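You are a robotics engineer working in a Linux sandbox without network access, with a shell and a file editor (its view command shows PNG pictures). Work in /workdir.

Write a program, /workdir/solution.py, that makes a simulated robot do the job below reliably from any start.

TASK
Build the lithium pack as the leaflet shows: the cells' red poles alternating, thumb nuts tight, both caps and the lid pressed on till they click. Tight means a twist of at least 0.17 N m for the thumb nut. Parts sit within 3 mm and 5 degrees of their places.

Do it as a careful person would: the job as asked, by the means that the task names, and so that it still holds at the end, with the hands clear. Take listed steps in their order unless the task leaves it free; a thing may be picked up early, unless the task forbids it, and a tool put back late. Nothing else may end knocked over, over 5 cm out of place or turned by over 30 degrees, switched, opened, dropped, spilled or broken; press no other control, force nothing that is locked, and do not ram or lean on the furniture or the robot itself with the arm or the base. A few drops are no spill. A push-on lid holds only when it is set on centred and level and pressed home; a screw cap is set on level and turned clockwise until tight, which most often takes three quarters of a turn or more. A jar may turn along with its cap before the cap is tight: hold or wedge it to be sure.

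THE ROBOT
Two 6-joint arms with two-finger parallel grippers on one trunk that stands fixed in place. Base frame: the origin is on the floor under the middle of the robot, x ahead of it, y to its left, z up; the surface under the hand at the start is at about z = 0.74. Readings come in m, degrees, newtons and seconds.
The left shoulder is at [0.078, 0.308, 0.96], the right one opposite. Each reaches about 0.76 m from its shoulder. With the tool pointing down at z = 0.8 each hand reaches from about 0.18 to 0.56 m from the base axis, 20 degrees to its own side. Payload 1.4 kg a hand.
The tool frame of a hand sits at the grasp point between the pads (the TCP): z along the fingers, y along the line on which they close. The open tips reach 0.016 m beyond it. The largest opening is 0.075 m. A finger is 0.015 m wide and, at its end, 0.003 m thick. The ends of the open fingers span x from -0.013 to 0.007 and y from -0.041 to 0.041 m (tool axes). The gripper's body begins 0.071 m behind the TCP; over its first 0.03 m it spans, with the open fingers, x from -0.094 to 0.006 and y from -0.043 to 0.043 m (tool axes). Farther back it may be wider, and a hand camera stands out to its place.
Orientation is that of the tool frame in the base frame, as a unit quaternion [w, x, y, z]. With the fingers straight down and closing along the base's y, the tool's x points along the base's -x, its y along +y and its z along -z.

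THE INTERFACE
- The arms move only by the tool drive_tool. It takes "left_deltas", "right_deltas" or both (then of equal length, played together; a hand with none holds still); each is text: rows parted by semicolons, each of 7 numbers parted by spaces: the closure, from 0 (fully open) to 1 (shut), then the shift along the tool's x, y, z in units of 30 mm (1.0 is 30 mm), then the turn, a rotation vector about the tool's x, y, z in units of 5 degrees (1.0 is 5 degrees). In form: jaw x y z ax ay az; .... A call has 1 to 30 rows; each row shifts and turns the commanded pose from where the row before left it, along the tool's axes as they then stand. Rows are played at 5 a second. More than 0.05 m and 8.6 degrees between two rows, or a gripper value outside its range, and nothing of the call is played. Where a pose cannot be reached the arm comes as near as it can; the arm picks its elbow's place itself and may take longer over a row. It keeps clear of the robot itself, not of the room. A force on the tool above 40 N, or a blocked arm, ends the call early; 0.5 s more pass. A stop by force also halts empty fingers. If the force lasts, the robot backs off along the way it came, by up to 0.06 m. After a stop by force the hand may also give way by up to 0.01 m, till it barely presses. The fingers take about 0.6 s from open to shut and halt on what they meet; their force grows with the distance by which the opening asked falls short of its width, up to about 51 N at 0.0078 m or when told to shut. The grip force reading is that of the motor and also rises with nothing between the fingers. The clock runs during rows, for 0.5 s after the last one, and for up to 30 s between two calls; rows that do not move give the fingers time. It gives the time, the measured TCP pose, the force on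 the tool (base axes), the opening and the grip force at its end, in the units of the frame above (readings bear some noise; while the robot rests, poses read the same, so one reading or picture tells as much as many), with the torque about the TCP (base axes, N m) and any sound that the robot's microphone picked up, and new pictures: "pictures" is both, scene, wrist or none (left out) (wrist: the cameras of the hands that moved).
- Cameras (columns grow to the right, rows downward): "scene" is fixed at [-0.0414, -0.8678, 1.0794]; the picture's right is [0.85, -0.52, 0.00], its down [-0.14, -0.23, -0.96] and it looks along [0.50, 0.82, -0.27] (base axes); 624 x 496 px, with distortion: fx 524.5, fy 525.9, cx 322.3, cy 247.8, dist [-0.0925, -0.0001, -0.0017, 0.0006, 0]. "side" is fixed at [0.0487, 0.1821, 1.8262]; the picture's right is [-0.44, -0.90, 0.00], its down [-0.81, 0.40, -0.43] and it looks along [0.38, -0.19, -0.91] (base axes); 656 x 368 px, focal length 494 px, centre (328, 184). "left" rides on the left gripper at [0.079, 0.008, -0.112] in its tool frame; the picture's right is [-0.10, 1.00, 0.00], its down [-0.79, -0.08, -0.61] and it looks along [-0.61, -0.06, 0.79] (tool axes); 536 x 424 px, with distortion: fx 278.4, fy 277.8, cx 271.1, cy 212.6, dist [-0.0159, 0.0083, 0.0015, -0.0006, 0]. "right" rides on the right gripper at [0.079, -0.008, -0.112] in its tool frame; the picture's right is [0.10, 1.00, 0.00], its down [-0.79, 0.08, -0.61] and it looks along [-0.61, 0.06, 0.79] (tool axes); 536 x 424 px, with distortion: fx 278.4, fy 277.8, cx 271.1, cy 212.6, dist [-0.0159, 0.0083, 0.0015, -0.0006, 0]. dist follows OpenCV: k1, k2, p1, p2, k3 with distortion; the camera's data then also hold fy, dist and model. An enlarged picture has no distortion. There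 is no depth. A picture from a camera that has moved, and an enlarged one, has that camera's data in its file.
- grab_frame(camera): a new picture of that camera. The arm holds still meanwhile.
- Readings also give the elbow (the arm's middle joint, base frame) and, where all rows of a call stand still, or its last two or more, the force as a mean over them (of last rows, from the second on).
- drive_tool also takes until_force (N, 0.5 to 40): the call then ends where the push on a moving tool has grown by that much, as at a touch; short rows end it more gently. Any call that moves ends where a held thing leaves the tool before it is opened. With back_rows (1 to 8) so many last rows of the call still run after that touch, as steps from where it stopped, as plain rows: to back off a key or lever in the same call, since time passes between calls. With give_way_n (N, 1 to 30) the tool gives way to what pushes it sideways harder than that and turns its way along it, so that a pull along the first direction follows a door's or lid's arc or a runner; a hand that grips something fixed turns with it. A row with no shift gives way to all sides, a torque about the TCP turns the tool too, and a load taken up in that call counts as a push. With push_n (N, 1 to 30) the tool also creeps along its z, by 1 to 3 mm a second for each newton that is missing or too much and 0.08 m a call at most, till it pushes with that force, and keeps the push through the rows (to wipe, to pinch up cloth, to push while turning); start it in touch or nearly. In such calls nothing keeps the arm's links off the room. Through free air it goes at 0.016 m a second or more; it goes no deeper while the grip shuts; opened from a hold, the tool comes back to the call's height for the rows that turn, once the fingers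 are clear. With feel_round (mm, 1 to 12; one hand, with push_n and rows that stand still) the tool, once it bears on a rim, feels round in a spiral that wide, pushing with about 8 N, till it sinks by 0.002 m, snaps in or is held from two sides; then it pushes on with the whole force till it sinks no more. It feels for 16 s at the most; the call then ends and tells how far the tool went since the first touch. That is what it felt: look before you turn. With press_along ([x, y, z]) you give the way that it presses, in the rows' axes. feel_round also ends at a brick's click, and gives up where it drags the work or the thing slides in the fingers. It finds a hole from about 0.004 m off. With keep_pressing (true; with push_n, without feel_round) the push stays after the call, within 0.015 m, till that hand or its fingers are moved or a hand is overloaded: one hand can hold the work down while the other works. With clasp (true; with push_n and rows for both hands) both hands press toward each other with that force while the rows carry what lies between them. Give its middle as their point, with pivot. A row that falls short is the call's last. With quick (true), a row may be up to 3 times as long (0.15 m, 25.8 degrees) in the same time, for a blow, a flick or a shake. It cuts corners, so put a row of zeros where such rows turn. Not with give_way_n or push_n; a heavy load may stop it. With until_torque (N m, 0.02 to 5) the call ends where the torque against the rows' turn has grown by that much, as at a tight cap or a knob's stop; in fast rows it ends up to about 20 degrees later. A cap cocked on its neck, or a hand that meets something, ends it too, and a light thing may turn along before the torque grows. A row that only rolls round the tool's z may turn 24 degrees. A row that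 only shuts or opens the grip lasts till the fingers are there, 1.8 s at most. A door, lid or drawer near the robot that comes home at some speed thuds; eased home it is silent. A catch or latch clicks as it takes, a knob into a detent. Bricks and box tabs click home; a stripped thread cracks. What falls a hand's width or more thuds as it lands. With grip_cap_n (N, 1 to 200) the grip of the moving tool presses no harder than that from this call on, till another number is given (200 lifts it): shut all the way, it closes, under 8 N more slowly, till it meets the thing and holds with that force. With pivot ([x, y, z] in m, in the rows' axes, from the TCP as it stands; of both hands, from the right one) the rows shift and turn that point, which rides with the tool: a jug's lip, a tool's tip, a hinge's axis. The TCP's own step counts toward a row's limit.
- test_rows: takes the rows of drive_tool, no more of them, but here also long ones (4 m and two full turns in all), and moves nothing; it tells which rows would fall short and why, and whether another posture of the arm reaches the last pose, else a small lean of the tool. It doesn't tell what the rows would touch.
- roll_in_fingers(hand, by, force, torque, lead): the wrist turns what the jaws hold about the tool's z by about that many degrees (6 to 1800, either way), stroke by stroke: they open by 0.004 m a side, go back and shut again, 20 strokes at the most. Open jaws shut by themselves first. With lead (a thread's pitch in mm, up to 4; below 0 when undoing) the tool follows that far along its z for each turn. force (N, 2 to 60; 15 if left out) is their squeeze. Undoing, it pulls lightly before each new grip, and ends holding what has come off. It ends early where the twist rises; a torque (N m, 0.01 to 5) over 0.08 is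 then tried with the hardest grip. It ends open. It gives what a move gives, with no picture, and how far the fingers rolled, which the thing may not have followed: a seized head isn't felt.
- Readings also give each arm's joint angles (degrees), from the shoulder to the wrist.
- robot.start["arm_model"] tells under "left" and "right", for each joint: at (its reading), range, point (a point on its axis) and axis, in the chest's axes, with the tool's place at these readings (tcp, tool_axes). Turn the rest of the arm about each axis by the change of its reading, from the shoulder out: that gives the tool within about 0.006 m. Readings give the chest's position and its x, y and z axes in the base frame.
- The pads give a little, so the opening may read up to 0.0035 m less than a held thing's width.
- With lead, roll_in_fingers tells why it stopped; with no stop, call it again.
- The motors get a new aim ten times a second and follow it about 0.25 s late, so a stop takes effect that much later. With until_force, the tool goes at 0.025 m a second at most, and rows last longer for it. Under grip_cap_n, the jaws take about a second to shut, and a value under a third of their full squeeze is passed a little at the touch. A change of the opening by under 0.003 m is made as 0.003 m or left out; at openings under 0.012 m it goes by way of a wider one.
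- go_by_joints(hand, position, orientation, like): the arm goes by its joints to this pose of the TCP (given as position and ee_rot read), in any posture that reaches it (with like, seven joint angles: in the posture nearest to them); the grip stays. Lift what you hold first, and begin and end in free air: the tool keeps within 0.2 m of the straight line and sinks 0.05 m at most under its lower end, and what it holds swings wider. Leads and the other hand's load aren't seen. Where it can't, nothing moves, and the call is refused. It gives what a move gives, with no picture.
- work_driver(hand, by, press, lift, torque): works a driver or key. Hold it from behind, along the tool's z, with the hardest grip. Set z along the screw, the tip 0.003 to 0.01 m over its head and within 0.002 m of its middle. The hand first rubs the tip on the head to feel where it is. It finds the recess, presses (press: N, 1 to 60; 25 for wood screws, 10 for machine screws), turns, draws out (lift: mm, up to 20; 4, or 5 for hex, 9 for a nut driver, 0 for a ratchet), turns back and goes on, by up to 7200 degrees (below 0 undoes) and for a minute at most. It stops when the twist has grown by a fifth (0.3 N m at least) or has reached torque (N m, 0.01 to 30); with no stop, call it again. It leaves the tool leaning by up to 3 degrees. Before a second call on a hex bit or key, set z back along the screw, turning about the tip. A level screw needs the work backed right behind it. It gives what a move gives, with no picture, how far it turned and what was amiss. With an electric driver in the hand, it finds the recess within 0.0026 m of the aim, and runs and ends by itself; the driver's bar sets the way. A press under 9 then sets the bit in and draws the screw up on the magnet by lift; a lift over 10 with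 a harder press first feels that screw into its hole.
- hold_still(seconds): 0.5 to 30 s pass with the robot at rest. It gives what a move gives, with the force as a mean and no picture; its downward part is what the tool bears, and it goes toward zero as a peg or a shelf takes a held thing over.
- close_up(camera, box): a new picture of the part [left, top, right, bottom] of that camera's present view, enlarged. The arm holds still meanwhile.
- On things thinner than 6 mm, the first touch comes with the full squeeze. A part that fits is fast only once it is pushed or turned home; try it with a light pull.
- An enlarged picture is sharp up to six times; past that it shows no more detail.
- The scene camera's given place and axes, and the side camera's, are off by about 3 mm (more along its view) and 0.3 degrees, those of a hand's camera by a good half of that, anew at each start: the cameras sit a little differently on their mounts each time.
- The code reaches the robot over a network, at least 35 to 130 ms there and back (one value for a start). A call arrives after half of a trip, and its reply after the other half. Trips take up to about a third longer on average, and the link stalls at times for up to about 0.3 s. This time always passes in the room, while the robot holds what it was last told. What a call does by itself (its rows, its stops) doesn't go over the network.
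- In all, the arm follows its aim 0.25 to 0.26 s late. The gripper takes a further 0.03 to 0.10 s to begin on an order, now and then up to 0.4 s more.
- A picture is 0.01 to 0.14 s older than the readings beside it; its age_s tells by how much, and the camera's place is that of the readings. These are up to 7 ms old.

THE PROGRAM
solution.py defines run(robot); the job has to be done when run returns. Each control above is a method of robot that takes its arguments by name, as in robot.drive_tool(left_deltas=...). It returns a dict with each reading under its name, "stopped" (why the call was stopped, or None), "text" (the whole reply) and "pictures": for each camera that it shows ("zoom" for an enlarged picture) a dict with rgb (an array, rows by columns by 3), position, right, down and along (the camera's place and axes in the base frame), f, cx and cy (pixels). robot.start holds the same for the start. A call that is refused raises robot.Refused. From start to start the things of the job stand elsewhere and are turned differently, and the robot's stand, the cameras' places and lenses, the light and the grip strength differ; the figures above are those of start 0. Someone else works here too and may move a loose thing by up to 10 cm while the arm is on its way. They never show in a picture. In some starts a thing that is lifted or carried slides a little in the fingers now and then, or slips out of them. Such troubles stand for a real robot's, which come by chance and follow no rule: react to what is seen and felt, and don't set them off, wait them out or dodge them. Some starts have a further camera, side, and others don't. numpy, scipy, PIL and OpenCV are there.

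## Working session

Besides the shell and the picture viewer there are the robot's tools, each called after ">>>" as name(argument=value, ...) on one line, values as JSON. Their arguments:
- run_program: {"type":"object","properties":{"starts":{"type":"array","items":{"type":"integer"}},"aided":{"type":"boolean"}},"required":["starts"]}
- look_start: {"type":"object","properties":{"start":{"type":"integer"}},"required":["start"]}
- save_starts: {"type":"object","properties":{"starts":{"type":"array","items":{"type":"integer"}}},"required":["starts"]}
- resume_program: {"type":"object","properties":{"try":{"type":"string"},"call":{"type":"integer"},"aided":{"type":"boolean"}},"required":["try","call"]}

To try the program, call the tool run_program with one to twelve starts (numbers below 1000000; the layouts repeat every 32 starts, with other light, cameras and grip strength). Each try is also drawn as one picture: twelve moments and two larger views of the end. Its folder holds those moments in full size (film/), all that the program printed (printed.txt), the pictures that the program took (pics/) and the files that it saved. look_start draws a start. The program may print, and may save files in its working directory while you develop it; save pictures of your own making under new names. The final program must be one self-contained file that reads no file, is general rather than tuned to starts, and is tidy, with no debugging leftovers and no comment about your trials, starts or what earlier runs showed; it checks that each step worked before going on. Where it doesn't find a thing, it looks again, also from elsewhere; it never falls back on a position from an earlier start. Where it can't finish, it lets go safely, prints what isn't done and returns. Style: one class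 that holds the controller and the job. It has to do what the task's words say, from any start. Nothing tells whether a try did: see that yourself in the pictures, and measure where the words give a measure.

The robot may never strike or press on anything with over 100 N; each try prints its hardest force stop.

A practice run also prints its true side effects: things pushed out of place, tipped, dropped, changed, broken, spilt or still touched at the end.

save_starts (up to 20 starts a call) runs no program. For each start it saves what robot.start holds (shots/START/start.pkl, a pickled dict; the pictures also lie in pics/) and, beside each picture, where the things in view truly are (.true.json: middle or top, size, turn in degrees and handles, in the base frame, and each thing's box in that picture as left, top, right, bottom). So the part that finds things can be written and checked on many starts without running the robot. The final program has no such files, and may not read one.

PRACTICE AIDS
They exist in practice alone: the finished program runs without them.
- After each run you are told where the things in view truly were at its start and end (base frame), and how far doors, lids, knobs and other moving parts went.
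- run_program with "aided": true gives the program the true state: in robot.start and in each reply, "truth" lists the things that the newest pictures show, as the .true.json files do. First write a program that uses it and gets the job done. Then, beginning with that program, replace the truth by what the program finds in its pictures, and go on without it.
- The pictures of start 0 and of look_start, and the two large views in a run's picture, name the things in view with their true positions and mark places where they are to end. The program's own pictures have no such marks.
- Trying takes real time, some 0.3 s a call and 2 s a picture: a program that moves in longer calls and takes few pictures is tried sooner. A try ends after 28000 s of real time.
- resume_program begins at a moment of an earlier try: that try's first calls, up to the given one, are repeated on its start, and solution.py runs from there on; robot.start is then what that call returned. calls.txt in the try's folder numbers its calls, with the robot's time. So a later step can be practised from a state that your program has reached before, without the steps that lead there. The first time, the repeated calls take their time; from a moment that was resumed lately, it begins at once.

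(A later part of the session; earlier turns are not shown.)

View /workdir/runs/036_start30/film.png

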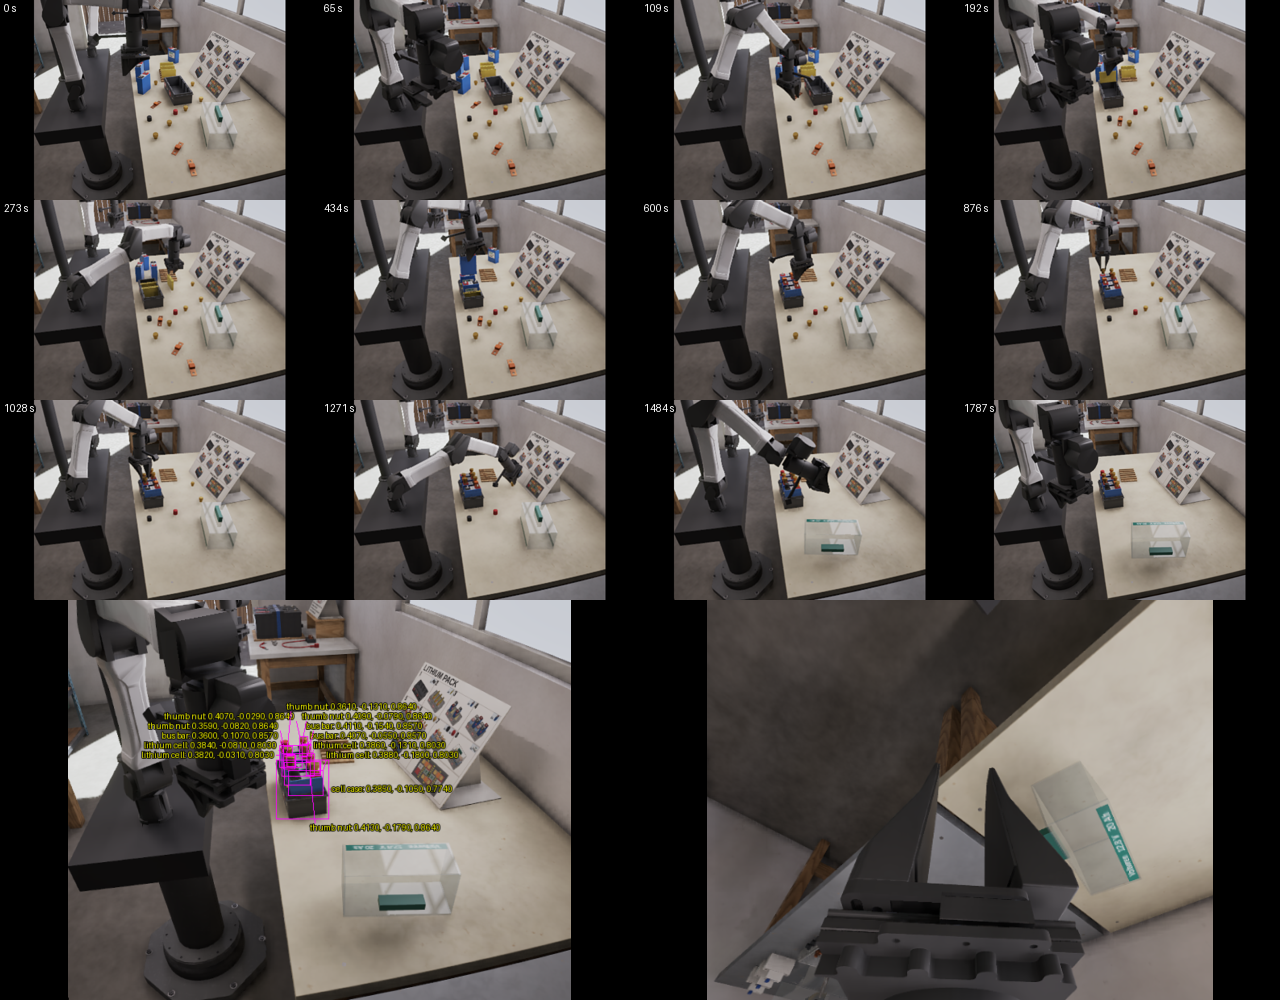

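```bash
cd /workdir; ./lg.sh 036_start30 918 980 200; echo; ./lg.sh 036_start29 375 430 200 | head -70; cat src/35_job.py
```

```text
 918 1463.4 g [-1.3 -0.5 -1.5] [ 0.3 -0.1 0. ] F [ 0.5 0.1 -2.2] z 159.4
 919 1463.4 look right blackcap20 nut18 nut17 nut16 bar12 bar10 spacer7 lid6 cell5 cell4 case0  
 919 1463.4 INSPECT black cap at (75, -25) [-0.4 -0.4 0.5 0. ] True True
 919 1463.4 fill lid at (0, 0)
 919 1463.4 take [right lid 6 tilt 60 g6 cost 17.6 skew [ 0. 0. 20.] spot [0.529, -0.41]]
 920 1465.3 jaws 50.4 -> 50.2 0.0
 924 1471.0 look right lid6  
 924 1471.0 line_up right lid 6 0.0015
 925 1472.3 g [ 0.2 -0.6 -3.1] [ 0.2 0. -0.6] F [10.1 0.6 -0.5] z 127.3
 926 1473.3 g [-0.3 -0.5 -2.2] [-0.1 -0.1 -0.3] F [-10.6 -1.8 -0.8] z 128.1
 927 1473.3 look right lid6  
 928 1474.8 g [ 0.6 -0.4 3.3] [-0.1 -0.1 0.2] F [12.2 1.1 -2.1] z 106.6
 928 1474.8 line_up right lid 6 0.0012
 929 1475.8 g [ 0.7 -0.3 -0.4] [-0.1 -0.1 0.2] F [13.2 1.9 -2.2] z 103.0
 930 1475.8 look right lid6  
 931 1477.1 jaws 0.0 -> 13.8 49.7
 931 1477.1 lift right 0.033
 932 1478.6 g [ 0.6 -0.1 -2.1] [0. 0.1 0.2] F [-2.6 -1.2 -1.8] z 30.9
 933 1478.6 look right lid6  in hand [ 1.1 -0.2 -1.4 0.1 -1.2 -0.4]
 933 1478.6 set_down [right lid 6 tilt 60 g6 cost 17.6 skew [ 0. 0. 20.] spot [0.529, -0.41]] False
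 934 1483.5 ! drive_tool {} stopped in row 19 (right hand): the held thing left the tool []
 934 1483.5 TROUBLE stopped in row 19 (right hand): the held thing left the tool; the commanded pose is now the measured one
 934 1483.5 recover
 934 1483.5 empty right
 935 1484.5 forget lid 6
 935 1484.5 search lid 6
 935 1484.5 look_at 
 935 1484.5 anchor right
 938 1489.6 jaws 75.0 -> 74.9 0.2
 939 1489.6 look right blackcap20 nut18 nut16 nut15 nut14 bar12 bar10 cell5 cell4 cell3 cell2 case0 lid6 | missed ['nut 17'] 
 939 1489.6 fill lid at (0, 0)
 939 1489.6 take [right lid 6 tilt 20 g2 cost 1.4]
 940 1491.2 jaws 28.4 -> 28.1 0.0
 942 1494.1 look right lid6 | missed ['nut 17'] 
 942 1494.1 line_up right lid 6 0.0015
 943 1495.2 g [-0.7 0.4 -1.5] [0.2 0.3 0.2] F [ 7.6 -2.2 0.7] z 132.4
 944 1495.2 look right lid6 | missed ['nut 17'] 
 945 1496.5 g [ 0.5 -0.6 15.5] [ 0.3 -0.7 0.2] F [ 5.6 -1.6 7.2] z 122.4
 945 1496.5 line_up right lid 6 0.0012
 946 1497.5 g [ 0.1 -0.7 14.3] [ 0.4 -0.9 0.2] F [0.1 1.4 8.4] z 121.2
 947 1498.5 g [ 0.2 -0.9 13.8] [ 0.4 -0.9 -0. ] F [ 0.2 0.9 11.4] z 120.8
 948 1499.3 g [ 0. -0.7 13.1] [ 0.3 -0.8 -0. ] F [-5. 1.9 13.2] z 120.0
 949 1500.0 g [ 0.2 -0.9 13.4] [ 0.3 -0.8 -0.1] F [-2.7 0.8 13.1] z 120.3
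 950 1500.8 g [ 0.1 -0.9 13.3] [ 0.3 -0.9 -0.1] F [-2.6 1.5 13.7] z 120.2
 951 1500.8 look right lid6 | missed ['nut 17'] 
 952 1501.7 g [ 0.7 -0.6 13.8] [ 0.2 -1.2 0. ] F [-2.2 1.4 13.6] z 120.7
 953 1502.5 g [ 0.6 -0.5 13.7] [ 0.2 -1.2 0. ] F [-5.5 3.1 12.5] z 120.6
 954 1503.2 g [ 0.6 -0.6 13.8] [ 0.2 -1.2 0. ] F [-5.5 2.6 12.7] z 120.7
 955 1504.2 g [ 0.7 -0.9 14. ] [ 0.2 -1.1 0.1] F [-0.4 0.6 13.5] z 120.9
 956 1505.0 g [ 0.6 -0.8 13.7] [ 0.2 -1.1 0.1] F [-7.4 4.1 12.9] z 120.6
 957 1505.0 look right lid6 | missed ['nut 17'] 
 958 1505.9 g [ 0.9 -0.4 14. ] [ 0.2 -1.2 0. ] F [-4.1 2.6 12.7] z 120.9
 959 1506.7 g [ 0.9 -0.4 14. ] [ 0.2 -1.2 0. ] F [-2.9 1.7 13.5] z 120.8
 960 1507.5 g [ 0.8 -0.6 13.9] [ 0.1 -1.2 -0.4] F [-2.3 1.3 13.8] z 120.8
 961 1508.2 g [ 0.8 -0.6 13.9] [ 0.1 -1.2 -0.4] F [-2.8 1.4 13.4] z 120.8
 962 1509.0 g [ 1.1 -0.6 14. ] [ 0.1 -1.3 -0.1] F [-3.8 1.8 12.7] z 120.9
 963 1509.0 look right | missed ['lid 6', 'nut 17'] 
 964 1509.0 forget lid 6
 964 1509.0 look right lid6 | missed ['nut 17'] 
 965 1511.0 g [ 40.4 -10.8 14.2] [ 0.5 -9.9 -1. ] F [ 6.5 -1.6 8.1] z 121.0
 966 1512.2 g [30.5 -9.5 13.9] [ 0.3 -7.8 -0.9] F [ 6.2 -1.5 7.2] z 120.6
 967 1512.9 g [ 30.3 -10.1 13.6] [ 0.6 -8.1 -0.7] F [ 7.2 -1.8 8.2] z 120.4
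 968 1513.7 g [ 29.9 -10.4 13.5] [ 0.8 -8. -0.3] F [2. 0.2 7.3] z 120.2
 969 1514.4 g [ 29.8 -10.5 13.4] [ 0.8 -7.9 -0.3] F [ 3.8 -1.4 8.1] z 120.1
 972 1515.5 look right | missed ['lid 6', 'nut 17'] 
 975 1516.7 look right lid6 | missed ['nut 17'] 
 975 1516.7 TROUBLE the right hand does not line up with the lid
 975 1516.7 recover
 975 1516.7 search 
 975 1516.7 fill lid at (0, 0)
 975 1516.7 take [right lid 6 tilt 10 g1 cost 0.2]
 976 1517.6 jaws 28.4 -> 28.1 0.0
 980 1520.8 look right lid6 | missed ['nut 17'] 
 980 1520.8 line_up right lid 6 0.0015

 376 541.1 forget cell 5
 376 541.1 look right nut18 rack1 cell5  
 376 541.1 fill cell at (75, 0)
 376 541.1 bring_case
 376 541.1 dislodge cell at (75, 0)
 376 541.1 forget cell 5
 376 541.1 search cell 2+cell 3+cell 4+cell 5
 376 541.1 look_at 
 378 551.3 jaws 75.0 -> 75.0 0.1
 380 551.3 forget cell 5
 380 551.3 look right nut18 rack1 cell5  
 380 551.3 fill cell at (75, 0)
 380 551.3 bring_case
 380 551.3 dislodge cell at (75, 0)
 380 551.3 forget cell 5
 380 551.3 search cell 2+cell 3+cell 4+cell 5
 380 551.3 look_at 
 382 561.4 jaws 75.0 -> 75.0 0.0
 384 561.4 forget cell 5
 384 561.4 look right nut18 rack1 cell5  
 384 561.4 fill cell at (75, 0)
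 384 561.4 bring_case
 384 561.4 dislodge cell at (75, 0)
 384 561.4 forget cell 5
 384 561.4 search cell 2+cell 3+cell 4+cell 5
 384 561.4 look_at 
 386 571.5 jaws 75.0 -> 75.0 0.1
 388 571.5 forget cell 5
 388 571.5 look right nut18 rack1 cell5  
 388 571.5 fill cell at (75, 0)
 388 571.5 bring_case
 388 571.5 dislodge cell at (75, 0)
 388 571.5 forget cell 5
 388 571.5 search cell 2+cell 3+cell 4+cell 5
 388 571.5 look_at 
 390 581.5 jaws 75.0 -> 75.0 0.0
 392 581.5 forget cell 5
 392 581.5 look right nut18 rack1 cell5  
 392 581.5 fill cell at (75, 0)
 392 581.5 bring_case
 392 581.5 dislodge cell at (75, 0)
 392 581.5 forget cell 5
 392 581.5 search cell 2+cell 3+cell 4+cell 5
 392 581.5 look_at 
 394 592.9 jaws 75.0 -> 75.0 0.1
 396 592.9 forget cell 5
 396 592.9 look right nut18 rack1 cell5  
 396 592.9 fill cell at (75, 0)
 396 592.9 bring_case
 396 592.9 dislodge cell at (75, 0)
 396 592.9 forget cell 5
 396 592.9 search cell 2+cell 3+cell 4+cell 5
 396 592.9 look_at 
 398 603.0 jaws 75.0 -> 75.0 0.0
 400 603.0 forget cell 5
 400 603.0 look right nut18 rack1 cell5  
 400 603.0 fill cell at (75, 0)
 400 603.0 bring_case
 400 603.0 dislodge cell at (75, 0)
 400 603.0 forget cell 5
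 400 603.0 search cell 2+cell 3+cell 4+cell 5
 400 603.0 look_at 
 402 613.5 jaws 75.0 -> 75.0 0.1
 404 613.5 forget cell 5
 404 613.5 look right nut18 rack1 cell5  
 404 613.5 fill cell at (75, 0)
 404 613.5 bring_case
 404 613.5 dislodge cell at (75, 0)
 404 613.5 forget cell 5
 404 613.5 search cell 2+cell 3+cell 4+cell 5
# ---------------------------------------------------------------- the pack, and how its parts are gripped

STOCK = {"case": 1, "rack": 1, "cell": 4, "lid": 1, "spacer": 3, "bar": 3, "nut": 6, "red cap": 1, "black cap": 1}
FLOOR, STUD_SPAN = 5, 61
STUDS = np.array([[0, -25, 105], [0, 25, 105]]) * MM
# The leaflet's steps: kind, and x, y, z (mm) and yaw in the case.  The marks are on its -y wall, with + at the -x end.
LEAFLET = ([("spacer", x, 0, FLOOR, 0) for x in (-50, 0, 50)]
           + [("cell", x, 0, FLOOR, yaw) for x, yaw in ((-75, 0), (25, 0), (-25, 180), (75, 180))]
           + [("bar", x, y, FLOOR + 105, 0) for x, y in ((-50, 25), (0, -25), (50, 25))]
           + [("nut", x, y, FLOOR + 107, 0) for x, y in ((-75, 25), (-25, 25), (-25, -25), (25, -25), (25, 25), (75, 25))]
           + [("red cap", -75, -25, FLOOR + 105, 0), ("black cap", 75, -25, FLOOR + 105, 0), ("lid", 0, 0, 57.5, 0)])


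def toppled(kind, turn):
    """The pose of a kind that has turned over and lies on the origin."""
    corners = apply(rigid(turn=turn * DEG), assemble(SOLIDS[kind]).corners)
    low, high = corners.min(0), corners.max(0)
    return rigid(-np.r_[(low + high)[:2] / 2, low[2]], turn * DEG)


def resting(sides, tip, bite, tilts, rest=np.eye(4)):
    """One way for a kind to rest, with grasps on its sides (yaw, width, cost, x, y) at the fingertips' height and bite."""
    grasps = []
    for (yaw, width, cost, x, y), tilt in product(sides, np.array(tilts) * DEG):
        height = tip + bite / 2 * np.cos(tilt) + max(5 * np.sin(tilt), -7 * np.sin(tilt))
        pose = inv(rest) @ planar(x * MM, y * MM, height * MM, yaw * DEG) @ rigid(turn=-tilt * Y) @ DOWN @ rigid((bite / 2 - 16) * MM * Z)
        grasps.append((pose, width * MM, cost))
    return Record(rest=rest, grasps=grasps, bite=bite * MM, middle=rigid((tip + bite / 2) * MM * Z))


def grip(turns, upright, *fallen, gap=5, entry=0, rise=0, weight=0.0, skews=((0, 0),)):
    """How a kind is handled.  A grasp that suits two of its rests turns it from one to the other.

    It looks the same in so many turns.  The fingers open by gap on each side.  Its seat takes it from entry
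    above, and it clears the pack at rise.  Where it is hard to reach, the closing fingers may skew and lean it."""
    poses, widths, costs = map(np.array, zip(*(grasp for way in (upright, *fallen) for grasp in way.grasps)))
    rests = {way.rest.tobytes(): way.rest for way in (upright, *fallen)}
    return Record(poses=poses, widths=widths, costs=costs, rests=np.array(list(rests.values())), hinged=widths == STUD_SPAN * MM,
                  turns=planar(0, 0, 0, np.arange(turns) * 2 * np.pi / turns), bite=upright.bite, gap=gap * MM,
                  entry=entry * MM, rise=max(entry + 10, rise) * MM, weight=weight,
                  skews=[upright.middle @ rigid(turn=skew * DEG * Z) @ rigid(turn=lean * DEG * Y) @ inv(upright.middle) for skew, lean in skews])


def opening_for(kind, width, skew=np.eye(4)):
    """How far the fingers open for a grasp."""
    return min(WIDEST, width + 2 * GRIPS[kind].gap + abs(twist(skew)[3:]) @ [0, 0.034, 0.063])


def round_grip(kind, width, length, tip, bite, middle, entry):
    sides, lying = [(0, width, 0, 0, 0)], toppled(kind, 90 * Y)
    return grip(24, resting(sides, tip, bite, ROLLING), resting([(0, width, 2, 0, 0)], min(tip + 2.5, 15), 9, (55,)),
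                resting([(yaw, width, 0, middle, 0) for yaw in (0, 180)], (width - bite) / 2, bite, (0, 25), lying),
                resting([(yaw, length, 1, 0, 0) for yaw in (90, -90)], 4, 13, (0,), lying),
                resting(sides, bite - 6.5, bite, (-38, 52), toppled(kind, 180 * Y)), entry=entry)


def fallen_cell():
    """A cell on its edge is gripped as usual.  Lying flat it is too wide for the fingers, which hinge it up by its studs."""
    for flip in planar(0, 0, 0, np.array([0, np.pi])):
        on_edge, flat = toppled("cell", 90 * X) @ flip, toppled("cell", 90 * Y) @ flip
        yield resting([(yaw, 36, 1, 0, 0) for yaw in (90, -90)], 53, 27, (0, 25), on_edge)
        yield resting([(0, STUD_SPAN, 0, 56.5, 0)], 9, 12, (0, -20, -35), flat)
        yield resting([(180, STUD_SPAN, 0, 57.5, 0)], 8, 12, (48,), flat)


def lies_flat(poses):
    return abs(poses[..., 2, 0]) > 0.7


WIDEST, LIFT, RELAY = 0.075, 0.012, 5
TILTS = (-20, 0, 10, 20, 30, 40, 52)
ROLLING = TILTS + (-45, -38, 45)
GRIPS = {
    "case": grip(2, resting([(yaw, 8, 0, 97.5, 0) for yaw in (90, -90)] + [(yaw, 12, 1, x, 46.5) for yaw in (0, 180) for x in (-25, 25)],
                            48, 20, (0, 15, 30)), gap=8),
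    "spacer": grip(2, resting([(90, 12, 0, 0, 0)], 42, 20, ROLLING + (60,)),
                   resting([(yaw, 62, 0, 0, 0) for yaw in (90, -90)], 2, 9, (-38, 0, 25, 45, 52), toppled("spacer", 90 * Y)),
                   resting([], 68, 20, (), toppled("spacer", 90 * X)), gap=7, entry=64),
    "cell": grip(1, resting([(yaw, 36, abs(y) / 5, 0, y) for yaw in (90, -90) for y in (0, -22, 22)], 73, 27, ROLLING + (60,)),
                 *fallen_cell(), gap=4, entry=64, rise=120, weight=5.7, skews=list(product((0, 20, -20), (0, 10, -10, 20, -20)))),
    "bar": grip(2, resting([(90, 17, 0, 0, 0), (0, 20.5, 2.5, 0, 0)], 3.5, 10, ROLLING),
                resting([(yaw, 13.5, 0, 0, 0) for yaw in (0, 180)], 5, 12, (0, 20, 40), toppled("bar", 90 * X)),
                resting([(90, 72.4, 2, 0, 0)], 6, 12, (-38, 0, 52), toppled("bar", 180 * X)),
                entry=10, skews=[(skew, 0) for skew in (0, 20, -20)]),
    "nut": round_grip("nut", 21.5, 23.5, 15, 9, 6, entry=8),
    "red cap": round_grip("red cap", 22, 22, 8, 14, -1, entry=10),
    "black cap": round_grip("black cap", 22, 22, 8, 14, -1, entry=10),
    "lid": grip(2, resting([(0, 14.4, 0, 0, 0)], 90, 21, TILTS[1:] + (60,)), gap=7, entry=11, rise=85, weight=1.5,
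                skews=[(skew, 0) for skew in (0, 20, -20, 35, -35, 50, -50)]),
}
CLICKING, TIGHT, HOVER = ("red cap", "black cap", "lid"), 0.22, 0.006
ROUND_ABOUT = [radius * MM * np.array([np.cos(2.4 * k), np.sin(2.4 * k), 0])
               for k, radius in enumerate((0, 0, 1.2, 1.2, 1.2, 2, 2, 2, 2.6, 2.6))]
ON_NUT = raised(GRIPS["nut"].poses[TILTS.index(0)], 1.5 * MM)
```

```bash
cd /workdir; cat src/75_plan.py
```

```text
    # ------------------------------------------------------------ planning

    def ease(self, hand, kind, poses, seated=False):
        """The cost of each turn and grasp on a kind at each pose; infinite where the arm cannot lift it there."""
        grip, screwing = GRIPS[kind], kind == "nut" and seated
        tools, balls = poses[..., None, None, :, :] @ grip.turns[:, None] @ grip.poses, hand_balls(opening_for(kind, grip.widths.max()))
        tilts, costs = np.arccos(np.clip(-tools[..., 2, 2], -1, 1)) / DEG, np.full(tools.shape[:-2], np.inf)
        fair = (tilts < (5 if screwing else 62)) & (~grip.hinged | lies_flat(poses)[..., None, None])
        fair[fair] = (tools[fair][:, 2] @ np.c_[balls[:, :3], np.ones(len(balls))].T - balls[:, 3]).min(1) > TABLE
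        if fair.any():
            tools = tools[fair]
            outward = (tools[:, :3, 3] - hand.base) * [1, 1, 0]
            tools = rigid(outward * (4 + grip.weight / 2) * MM / norm(outward, axis=1)[:, None]) @ tools
            poses = [tools, raised(tools, grip.rise if seated else grip.bite + LIFT)]
            joints = self.reach(hand, np.array(poses + [tools @ planar(0, 0, 0, turn * DEG) for turn in (-45, 45) * screwing]))
            spare, stretch = leeway(joints).min(0), np.maximum(0, -joints[..., 2].min(0) / (15 * DEG) - 2.4)
            effort = (tilts[fair] / 20)**4 + 3 * stretch**2 if seated else (tilts[fair] / 30)**2 + stretch**2
            costs[fair] = np.where(spare > 2 * DEG, effort + 2 * np.maximum(0, 1 - spare / (12 * DEG)), np.inf)
        return costs + grip.costs

    def options(self, hand, thing, pose, seated=False, skew=np.eye(4), skip=(), extra=()):
        """Like ease, for one pose, and with what stands round it.  A grasp that was tried there before costs more."""
        grip, costs = GRIPS[thing.kind], self.ease(hand, thing.kind, pose @ skew, seated)
        for width in set(grip.widths):
            turn, grasp = np.nonzero(np.isfinite(costs) & (grip.widths == width))
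            if len(turn):
                tools = pose @ skew @ grip.turns[turn] @ grip.poses[grasp]
                gaps = self.room(hand, tools, hand_balls(opening_for(thing.kind, width, skew)), (thing, *skip), extra)
                sight = self.clearance(tools, SIGHT, (thing, *skip), extra)
                tries = sum(abs((tools - tool) * [1, 1, 1, 25]).max((1, 2)) < 0.3 for tool in self.tried)
                costs[turn, grasp] += np.where(gaps > (0 if seated else 2 * MM),
                                               3 * np.maximum(0, 1 - gaps / 0.008) + 8 * (sight < 0) + 2 * tries, np.inf)
        return costs

    def takes(self, thing, skip=(), extra=()):
        """Each hand's costs of taking a thing, with the least skew that brings it into reach."""
        grip = GRIPS[thing.kind]
        if thing.parent in self.hands:
            return [np.where((hand is thing.parent) & (np.arange(len(grip.poses)) == thing.grasp), 0, np.inf)[None] for hand in self.hands], np.eye(4)
        found = []
        for skew in grip.skews if thing.parent is None and thing.pose[2, 2] > 0.9 else grip.skews[:1]:
            costs = [self.options(hand, thing, self.world(thing), thing.parent is self.case, skew, skip, extra) for hand in self.hands]
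            found.append((np.min(costs) + 20 * norm(twist(skew)[3:] * [2, 2, 1]), costs, skew))
            if np.isfinite(found[0][0]):
                break
        return min(found, key=lambda option: option[0])[1:]

    def goal(self, seat):
        """A seat's pose in the case; small parts go where the cells' studs really are."""
        if seat.kind not in SMALL:
            return seat.pose
        studs = np.vstack([apply(other.part.pose, STUDS) for other in self.seats if other.kind == "cell"])
        holes = apply(seat.pose, np.outer((-0.025, 0.025) if seat.kind == "bar" else (0,), X))
        studs = studs[norm(holes[:, None] - studs, axis=2).argmin(1)]
        x, y, _ = studs[-1] - studs[0]
        return planar(*studs.mean(0)[:2], seat.pose[2, 3], np.arctan2(y, x))

    @staticmethod
    def transfer(hand, thing, takes, puts, spot=None, skew=np.eye(4)):
        """The cheapest way of carrying a thing in one grasp, from the costs of taking and of putting it."""
        grip, costs = GRIPS[thing.kind], takes.min(0) + puts.min(0)
        grasp = costs.argmin()
        take, put = (grip.turns[end[:, grasp].argmin()] @ grip.poses[grasp] for end in (takes, puts))
        return Record(cost=costs[grasp], hand=hand, thing=thing, spot=spot, skew=skew, grasp=grasp, take=take, put=put)

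    def on_table(self, kind, poses):
        middle, edges = footprint(kind, poses)
        return ((middle - abs(edges).sum(-1) > self.table[0]) & (middle + abs(edges).sum(-1) < self.table[1])).all(-1)

    def free_spots(self, thing, keep_off):
        """Poses for a thing on the bare table; for one that is not upright, in all its rests."""
        grip, dice = GRIPS[thing.kind], self.dice
        rests = grip.rests[:1 if self.world(thing)[2, 2] > 0.9 else None]
        spots = planar(*dice.uniform(*self.table, (20000, 2)).T, TABLE, dice.uniform(-np.pi, np.pi, 20000)) @ dice.choice(rests, 20000)
        spots = spots[self.on_table(thing.kind, spots)]
        for kind, pose, margin in [*keep_off, *((t.kind, self.world(t), 0.065 if t is self.case else 0.022) for t in self.others(thing))]:
            spots = spots[apart(thing.kind, spots, kind, pose) > margin]
        return spots[:30000 * len(rests) // len(grip.turns) // len(grip.poses)]

    def uprising(self, cell):
        """A move that hinges a flat cell up on its bottom edge, which may slide along.  The tool turns with it as far as it can."""
        grip, start, angles = GRIPS["cell"], cell.pose, np.linspace(0, 86, 12) * DEG
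        along, moves = start[:3, 2] * [1, 1, 0], []
        edge, turns = rigid(start[:3, 3] - 0.018 * Z), np.outer(angles, np.cross(along, Z))
        for hand, slide in product(self.hands, (0, 0.02, 0.04, 0.06, 0.09, 0.13)):
            poses = rigid(np.outer(np.minimum(angles / 0.8, 1), slide * along)) @ edge @ rigid(turn=turns) @ inv(edge) @ start
            crowding = sum(apart("cell", poses[-1], other.kind, self.world(other)) < 0.003 for other in self.others(cell))
            studs, costs = apply(poses, 0.11 * Z[None])[:, 0], self.options(hand, cell, start)[0]
            for grasp, share in product(np.flatnonzero(np.isfinite(costs)), (1, 0.85, 0.7, 0.55)):
                tools = rigid(studs, share * turns) @ rigid(-studs[0]) @ start @ grip.poses[grasp]
                if leeway(self.reach(hand, tools)).min() > 0 and self.room(hand, tools, hand_balls(WIDEST), [cell]).min() > 0:
                    moves.append(Record(cost=costs[grasp] + RELAY + 20 * (crowding + 1 - share + abs(slide - 0.02)), hand=hand, thing=cell,
                                        spot=poses[-1], skew=np.eye(4), grasp=grasp, take=grip.poses[grasp], tools=tools))
        return min(moves, key=by_cost, default=Record(cost=np.inf))

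    def relay(self, thing, onward=None, keep_off=()):
        """A transfer to a free spot from which the thing can be taken on, at the onward costs by hand and grasp.

        A toppled thing may need further relays until it is upright."""
        if thing.kind == "cell" and lies_flat(self.world(thing)):
            return self.uprising(thing)
        grip, start, spots = GRIPS[thing.kind], self.world(thing), self.free_spots(thing, keep_off)
        onward = [costs.min(0) for costs in onward] if onward else [np.where(grip.poses[:, 2, 2] < -0.8, 0, np.inf)] * 2
        takes, skew = self.takes(thing)
        if np.isinf(takes).all() or not len(spots):
            return Record(cost=np.inf)

        def cheapest(theres, ends):
            return np.min([(there + end).min(-1) for there, end in zip(theres, ends)], 0)

        easy = [self.ease(hand, thing.kind, spots).min(1) for hand in self.hands]
        for _ in range(2 * (start[2, 2] < 0.9)):
            further = RELAY + cheapest(easy, onward)[:, None]
            onward = [np.minimum(end, (there + further).min(0)) for there, end in zip(easy, onward)]
        detour, moves = RELAY + 8 * norm(spots[:, :3, 3] - start[:3, 3], axis=1), []
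        costs = cheapest(easy, [take.min(0) for take in takes]) + cheapest(easy, onward) + detour
        for k in costs.argsort()[:min(12, np.isfinite(costs).sum())]:
            there = [self.options(hand, thing, spots[k]) for hand in self.hands]
            moves.append(min((self.transfer(hand, thing, *ends, spots[k], skew) for hand, *ends in zip(self.hands, takes, there)), key=by_cost))
            moves[-1].cost += cheapest([costs.min(0) for costs in there], onward) + detour[k]
        return min(moves, key=by_cost, default=Record(cost=np.inf))

    def plan_shove(self, thing):
        """A push with the shut fingertips that brings a thing out into the open.  It swings away from the line of the push."""
        start, dice, balls = self.world(thing), self.dice, hand_balls(0)
        middle, edges = footprint(thing.kind, start)
        sides = edges.T[np.argsort(-norm(edges, axis=0))[:2]]
        out, along = np.moveaxis(dice.choice([sides, -sides, sides[::-1], -sides[::-1]], 4000), 1, 0)
        aside, slant, length, yaw, tilt = dice.uniform((-0.8, -0.5, 0.03, -np.pi, -0.3), (0.8, 0.5, 0.13, np.pi, 0.7), (4000, 5)).T[..., None]
        lines = planar(*(middle + out + aside * along).T[..., None], TABLE + 0.006, np.arctan2(-out[:, 1:], -out[:, :1]) + slant)
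        ahead, abeam = (inv(lines) @ np.r_[middle, 0, 1]).T[:2, 0, :, None]
        ways, lever, bearing = length * np.linspace(0, 1, 7), np.hypot(ahead, abeam), np.arctan2(abeam, ahead)
        swings = 2 * np.arctan(np.tan(bearing / 2) * np.exp(ways * lever / (lever**2 + 0.3 * np.square(edges).sum()))) - bearing
        poses = lines @ planar(ways, 0, 0, swings) @ inv(lines) @ start
        tools = lines @ planar(ways * (1 + 0.02 / length) - 0.014, 0, 0, yaw + 0 * ways) @ rigid(turn=-tilt[..., None] * Y) @ DOWN @ rigid(-0.016 * Z)
        gaps = np.array([apart(thing.kind, poses, other.kind, self.world(other)) for other in self.others(thing)])
        fair = (gaps >= np.minimum(0.01, gaps[..., :1] - MM)).all((0, 2)) & self.on_table(thing.kind, poses[:, -1]) & (abs(swings[:, -1]) < 1)
        tops = apply(poses[:, -1], BOUNDS[thing.kind][1:] * Z)[:, 0]
        costs = 40 * abs(tops[:, 0] - 0.42) - 30 * np.minimum(gaps[..., -1], 0.09).min(0) + dice.uniform(0, 2, 4000)
        moves = []
        for k, hand in product(np.flatnonzero(fair)[costs[fair].argsort()], self.hands):
            way = np.r_[raised(tools[k, :1], 0.04), tools[k]]
            if (len(moves) < 40 and leeway(self.reach(hand, way)).min() > 3 * DEG and self.room(hand, way[:2], balls).min() > 2 * MM
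                    and self.room(hand, way, balls, [thing]).min() > 2 * MM):
                ends = [min(12, *(self.options(either, thing, pose).min() for either in self.hands)) for pose in poses[k, [4, 6]]]
                moves.append(Record(cost=costs[k] + np.mean(ends), hand=hand, thing=thing, spot=poses[k, -1], tools=inv(start) @ tools[k]))
        return min(moves, key=by_cost, default=Record(cost=np.inf))

    def loose(self, kind=None):
        return [t for t in self.others() if t.kind in GRIPS and t is not self.case and kind in (None, t.kind)
                and not any(seat.part is t and seat.done for seat in self.seats)]

    def hinders(self, other, part):
        """Whether there would be more grasps on a part without another thing."""
        return np.isfinite(self.takes(part, [other])[0]).any(1).sum() > np.isfinite(self.takes(part)[0]).any(1).sum()

    def make_way(self, other, part):
        """A transfer that takes another thing well away from a part and from the arm's way to it."""
        start = self.world(part)
        inward = min(((hand.base - start[:3, 3]) * [1, 1, 0] for hand in self.hands), key=norm)
        for margin in np.multiply((1, 0.7, 0.45), 0.055 + BOUNDS[other.kind][1, 2]):
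            move = self.relay(other, keep_off=[(part.kind, rigid(share * inward) @ start, margin) for share in (0, 0.15, 0.3)])
            if np.isfinite(move.cost):
                break
        return move

    def plan(self, seat):
        """The next transfer towards filling a seat: straight to it, by way of the table, or of a thing that is in the way.

        A part that lies on the pack goes first."""
        astray = [part for part in self.loose(seat.kind) if apart(part.kind, self.world(part), "case", self.case.pose) < -5 * MM]
        parts = [seat.part] if seat.part else astray or self.loose(seat.kind)
        if not parts:
            return None
        puts = [self.options(hand, parts[0], self.case.pose @ self.goal(seat), True) for hand in self.hands]
        moves = [self.transfer(hand, part, self.options(hand, part, self.world(part), part.parent is self.case), put)
                 for part in parts for hand, put in zip(self.hands, puts)]
        if seat.part:
            return min((move for move in moves if np.isfinite(move.cost)), key=by_cost, default=None)
        if min(map(by_cost, moves)) > RELAY + 5:
            moves += [self.relay(part, puts) for part in parts]
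        for part, other in product(parts, self.loose()):
            if np.isinf(min(map(by_cost, moves))) and other.parent is None and other is not part and self.hinders(other, part):
                moves.append(self.make_way(other, part))
        best = min(moves, key=by_cost)
        return best if np.isfinite(best.cost) else None

    def convenience(self, poses, margin):
        """What it costs to build the pack with the case at each of these poses, or by a margin farther off."""
        total, radii, left = 0, np.arange(0.15, 0.72, 0.0075), self.hands[0]
        for kind in dict.fromkeys(seat.kind for seat in self.seats if not seat.done):
            seats, yaws = [seat for seat in self.seats if seat.kind == kind], np.arange(0, 360 / len(GRIPS[kind].turns), 7.5) * DEG
            grid = planar(left.base[0] + radii[:, None], left.base[1], TABLE + seats[0].pose[2, 3], yaws + 0 * radii[:, None])
            table = np.minimum(self.ease(left, kind, grid, True).min((2, 3)), 100)
            far = [np.mean([np.isinf(self.ease(hand, kind, self.world(part))).all() for part in self.loose(kind)] or [0]) for hand in self.hands]
            for seat in seats:
                goals, costs = poses @ seat.pose, []
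                for hand, share in zip(self.hands, far):
                    x, y = (goals[:, :2, 3] - hand.base[:2]).T
                    rows = np.minimum(np.searchsorted(radii, np.hypot(x, y) + margin), len(radii) - 1)
                    columns = (heading(goals) - np.arctan2(y, x)) // (7.5 * DEG) + [[0], [1]]
                    costs.append(table[rows, columns.astype(int) % len(yaws)].max(0) + RELAY * share)
                total += np.min(costs, 0) * (not seat.done)
        return total

    def plan_case(self):
        """A slide of the case to where the hands reach all its seats, with what stands in its way; None if it may stay."""
        start, shares = self.case.pose, np.linspace(0, 1, 9)
        steps = np.array(list(product(np.arange(-14, 5) * 0.015, np.arange(-20, 21) * 0.015, np.arange(-12, 13) * 7.5 * DEG)))
        poses = planar(*(start[:2, 3] + steps[:, :2]).T, start[2, 3], heading(start) + steps[:, 2])
        fitting = self.on_table("case", poses) & steps.any(1)
        steps, poses = steps[fitting], poses[fitting]
        stay, *costs = self.convenience(np.r_[[start], poses], np.r_[0.002, np.full(len(poses), 0.010)])
        costs = np.array(costs) + 2 * RELAY + 60 * norm(steps[:, :2], axis=1) + 6 * abs(steps[:, 2])
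        ways = np.array([start[0, 3], start[1, 3], heading(start)]) + steps[:, None] * shares[:, None]
        ways = planar(ways[..., 0], ways[..., 1], start[2, 3], ways[..., 2])
        standing = [thing for thing in self.others(self.case) if thing.parent is None]
        gaps = np.array([apart("case", ways, thing.kind, thing.pose) for thing in standing])
        blocking = (gaps[..., 1:] < np.minimum(0.015, gaps[..., :1] - MM)).any(2) | (gaps[..., -1] < np.minimum(0.025, gaps[..., 0] - MM))
        costs += np.array([{"rack": 1000, "lid": 2 * RELAY}.get(thing.kind, RELAY) for thing in standing]) @ blocking
        takes = [self.options(hand, self.case, start) for hand in self.hands]
        for k in costs.argsort()[:min(200, (costs < stay).sum())]:
            along = [take + self.ease(hand, "case", ways[k]).max(0) for hand, take in zip(self.hands, takes)]
            move = min((self.transfer(hand, self.case, both, both, ways[k]) for hand, both in zip(self.hands, along)), key=by_cost)
            if np.isfinite(move.cost):
                move.blockers = [thing for thing, blocks in zip(standing, blocking[:, k]) if blocks]
                return move
        return None
```

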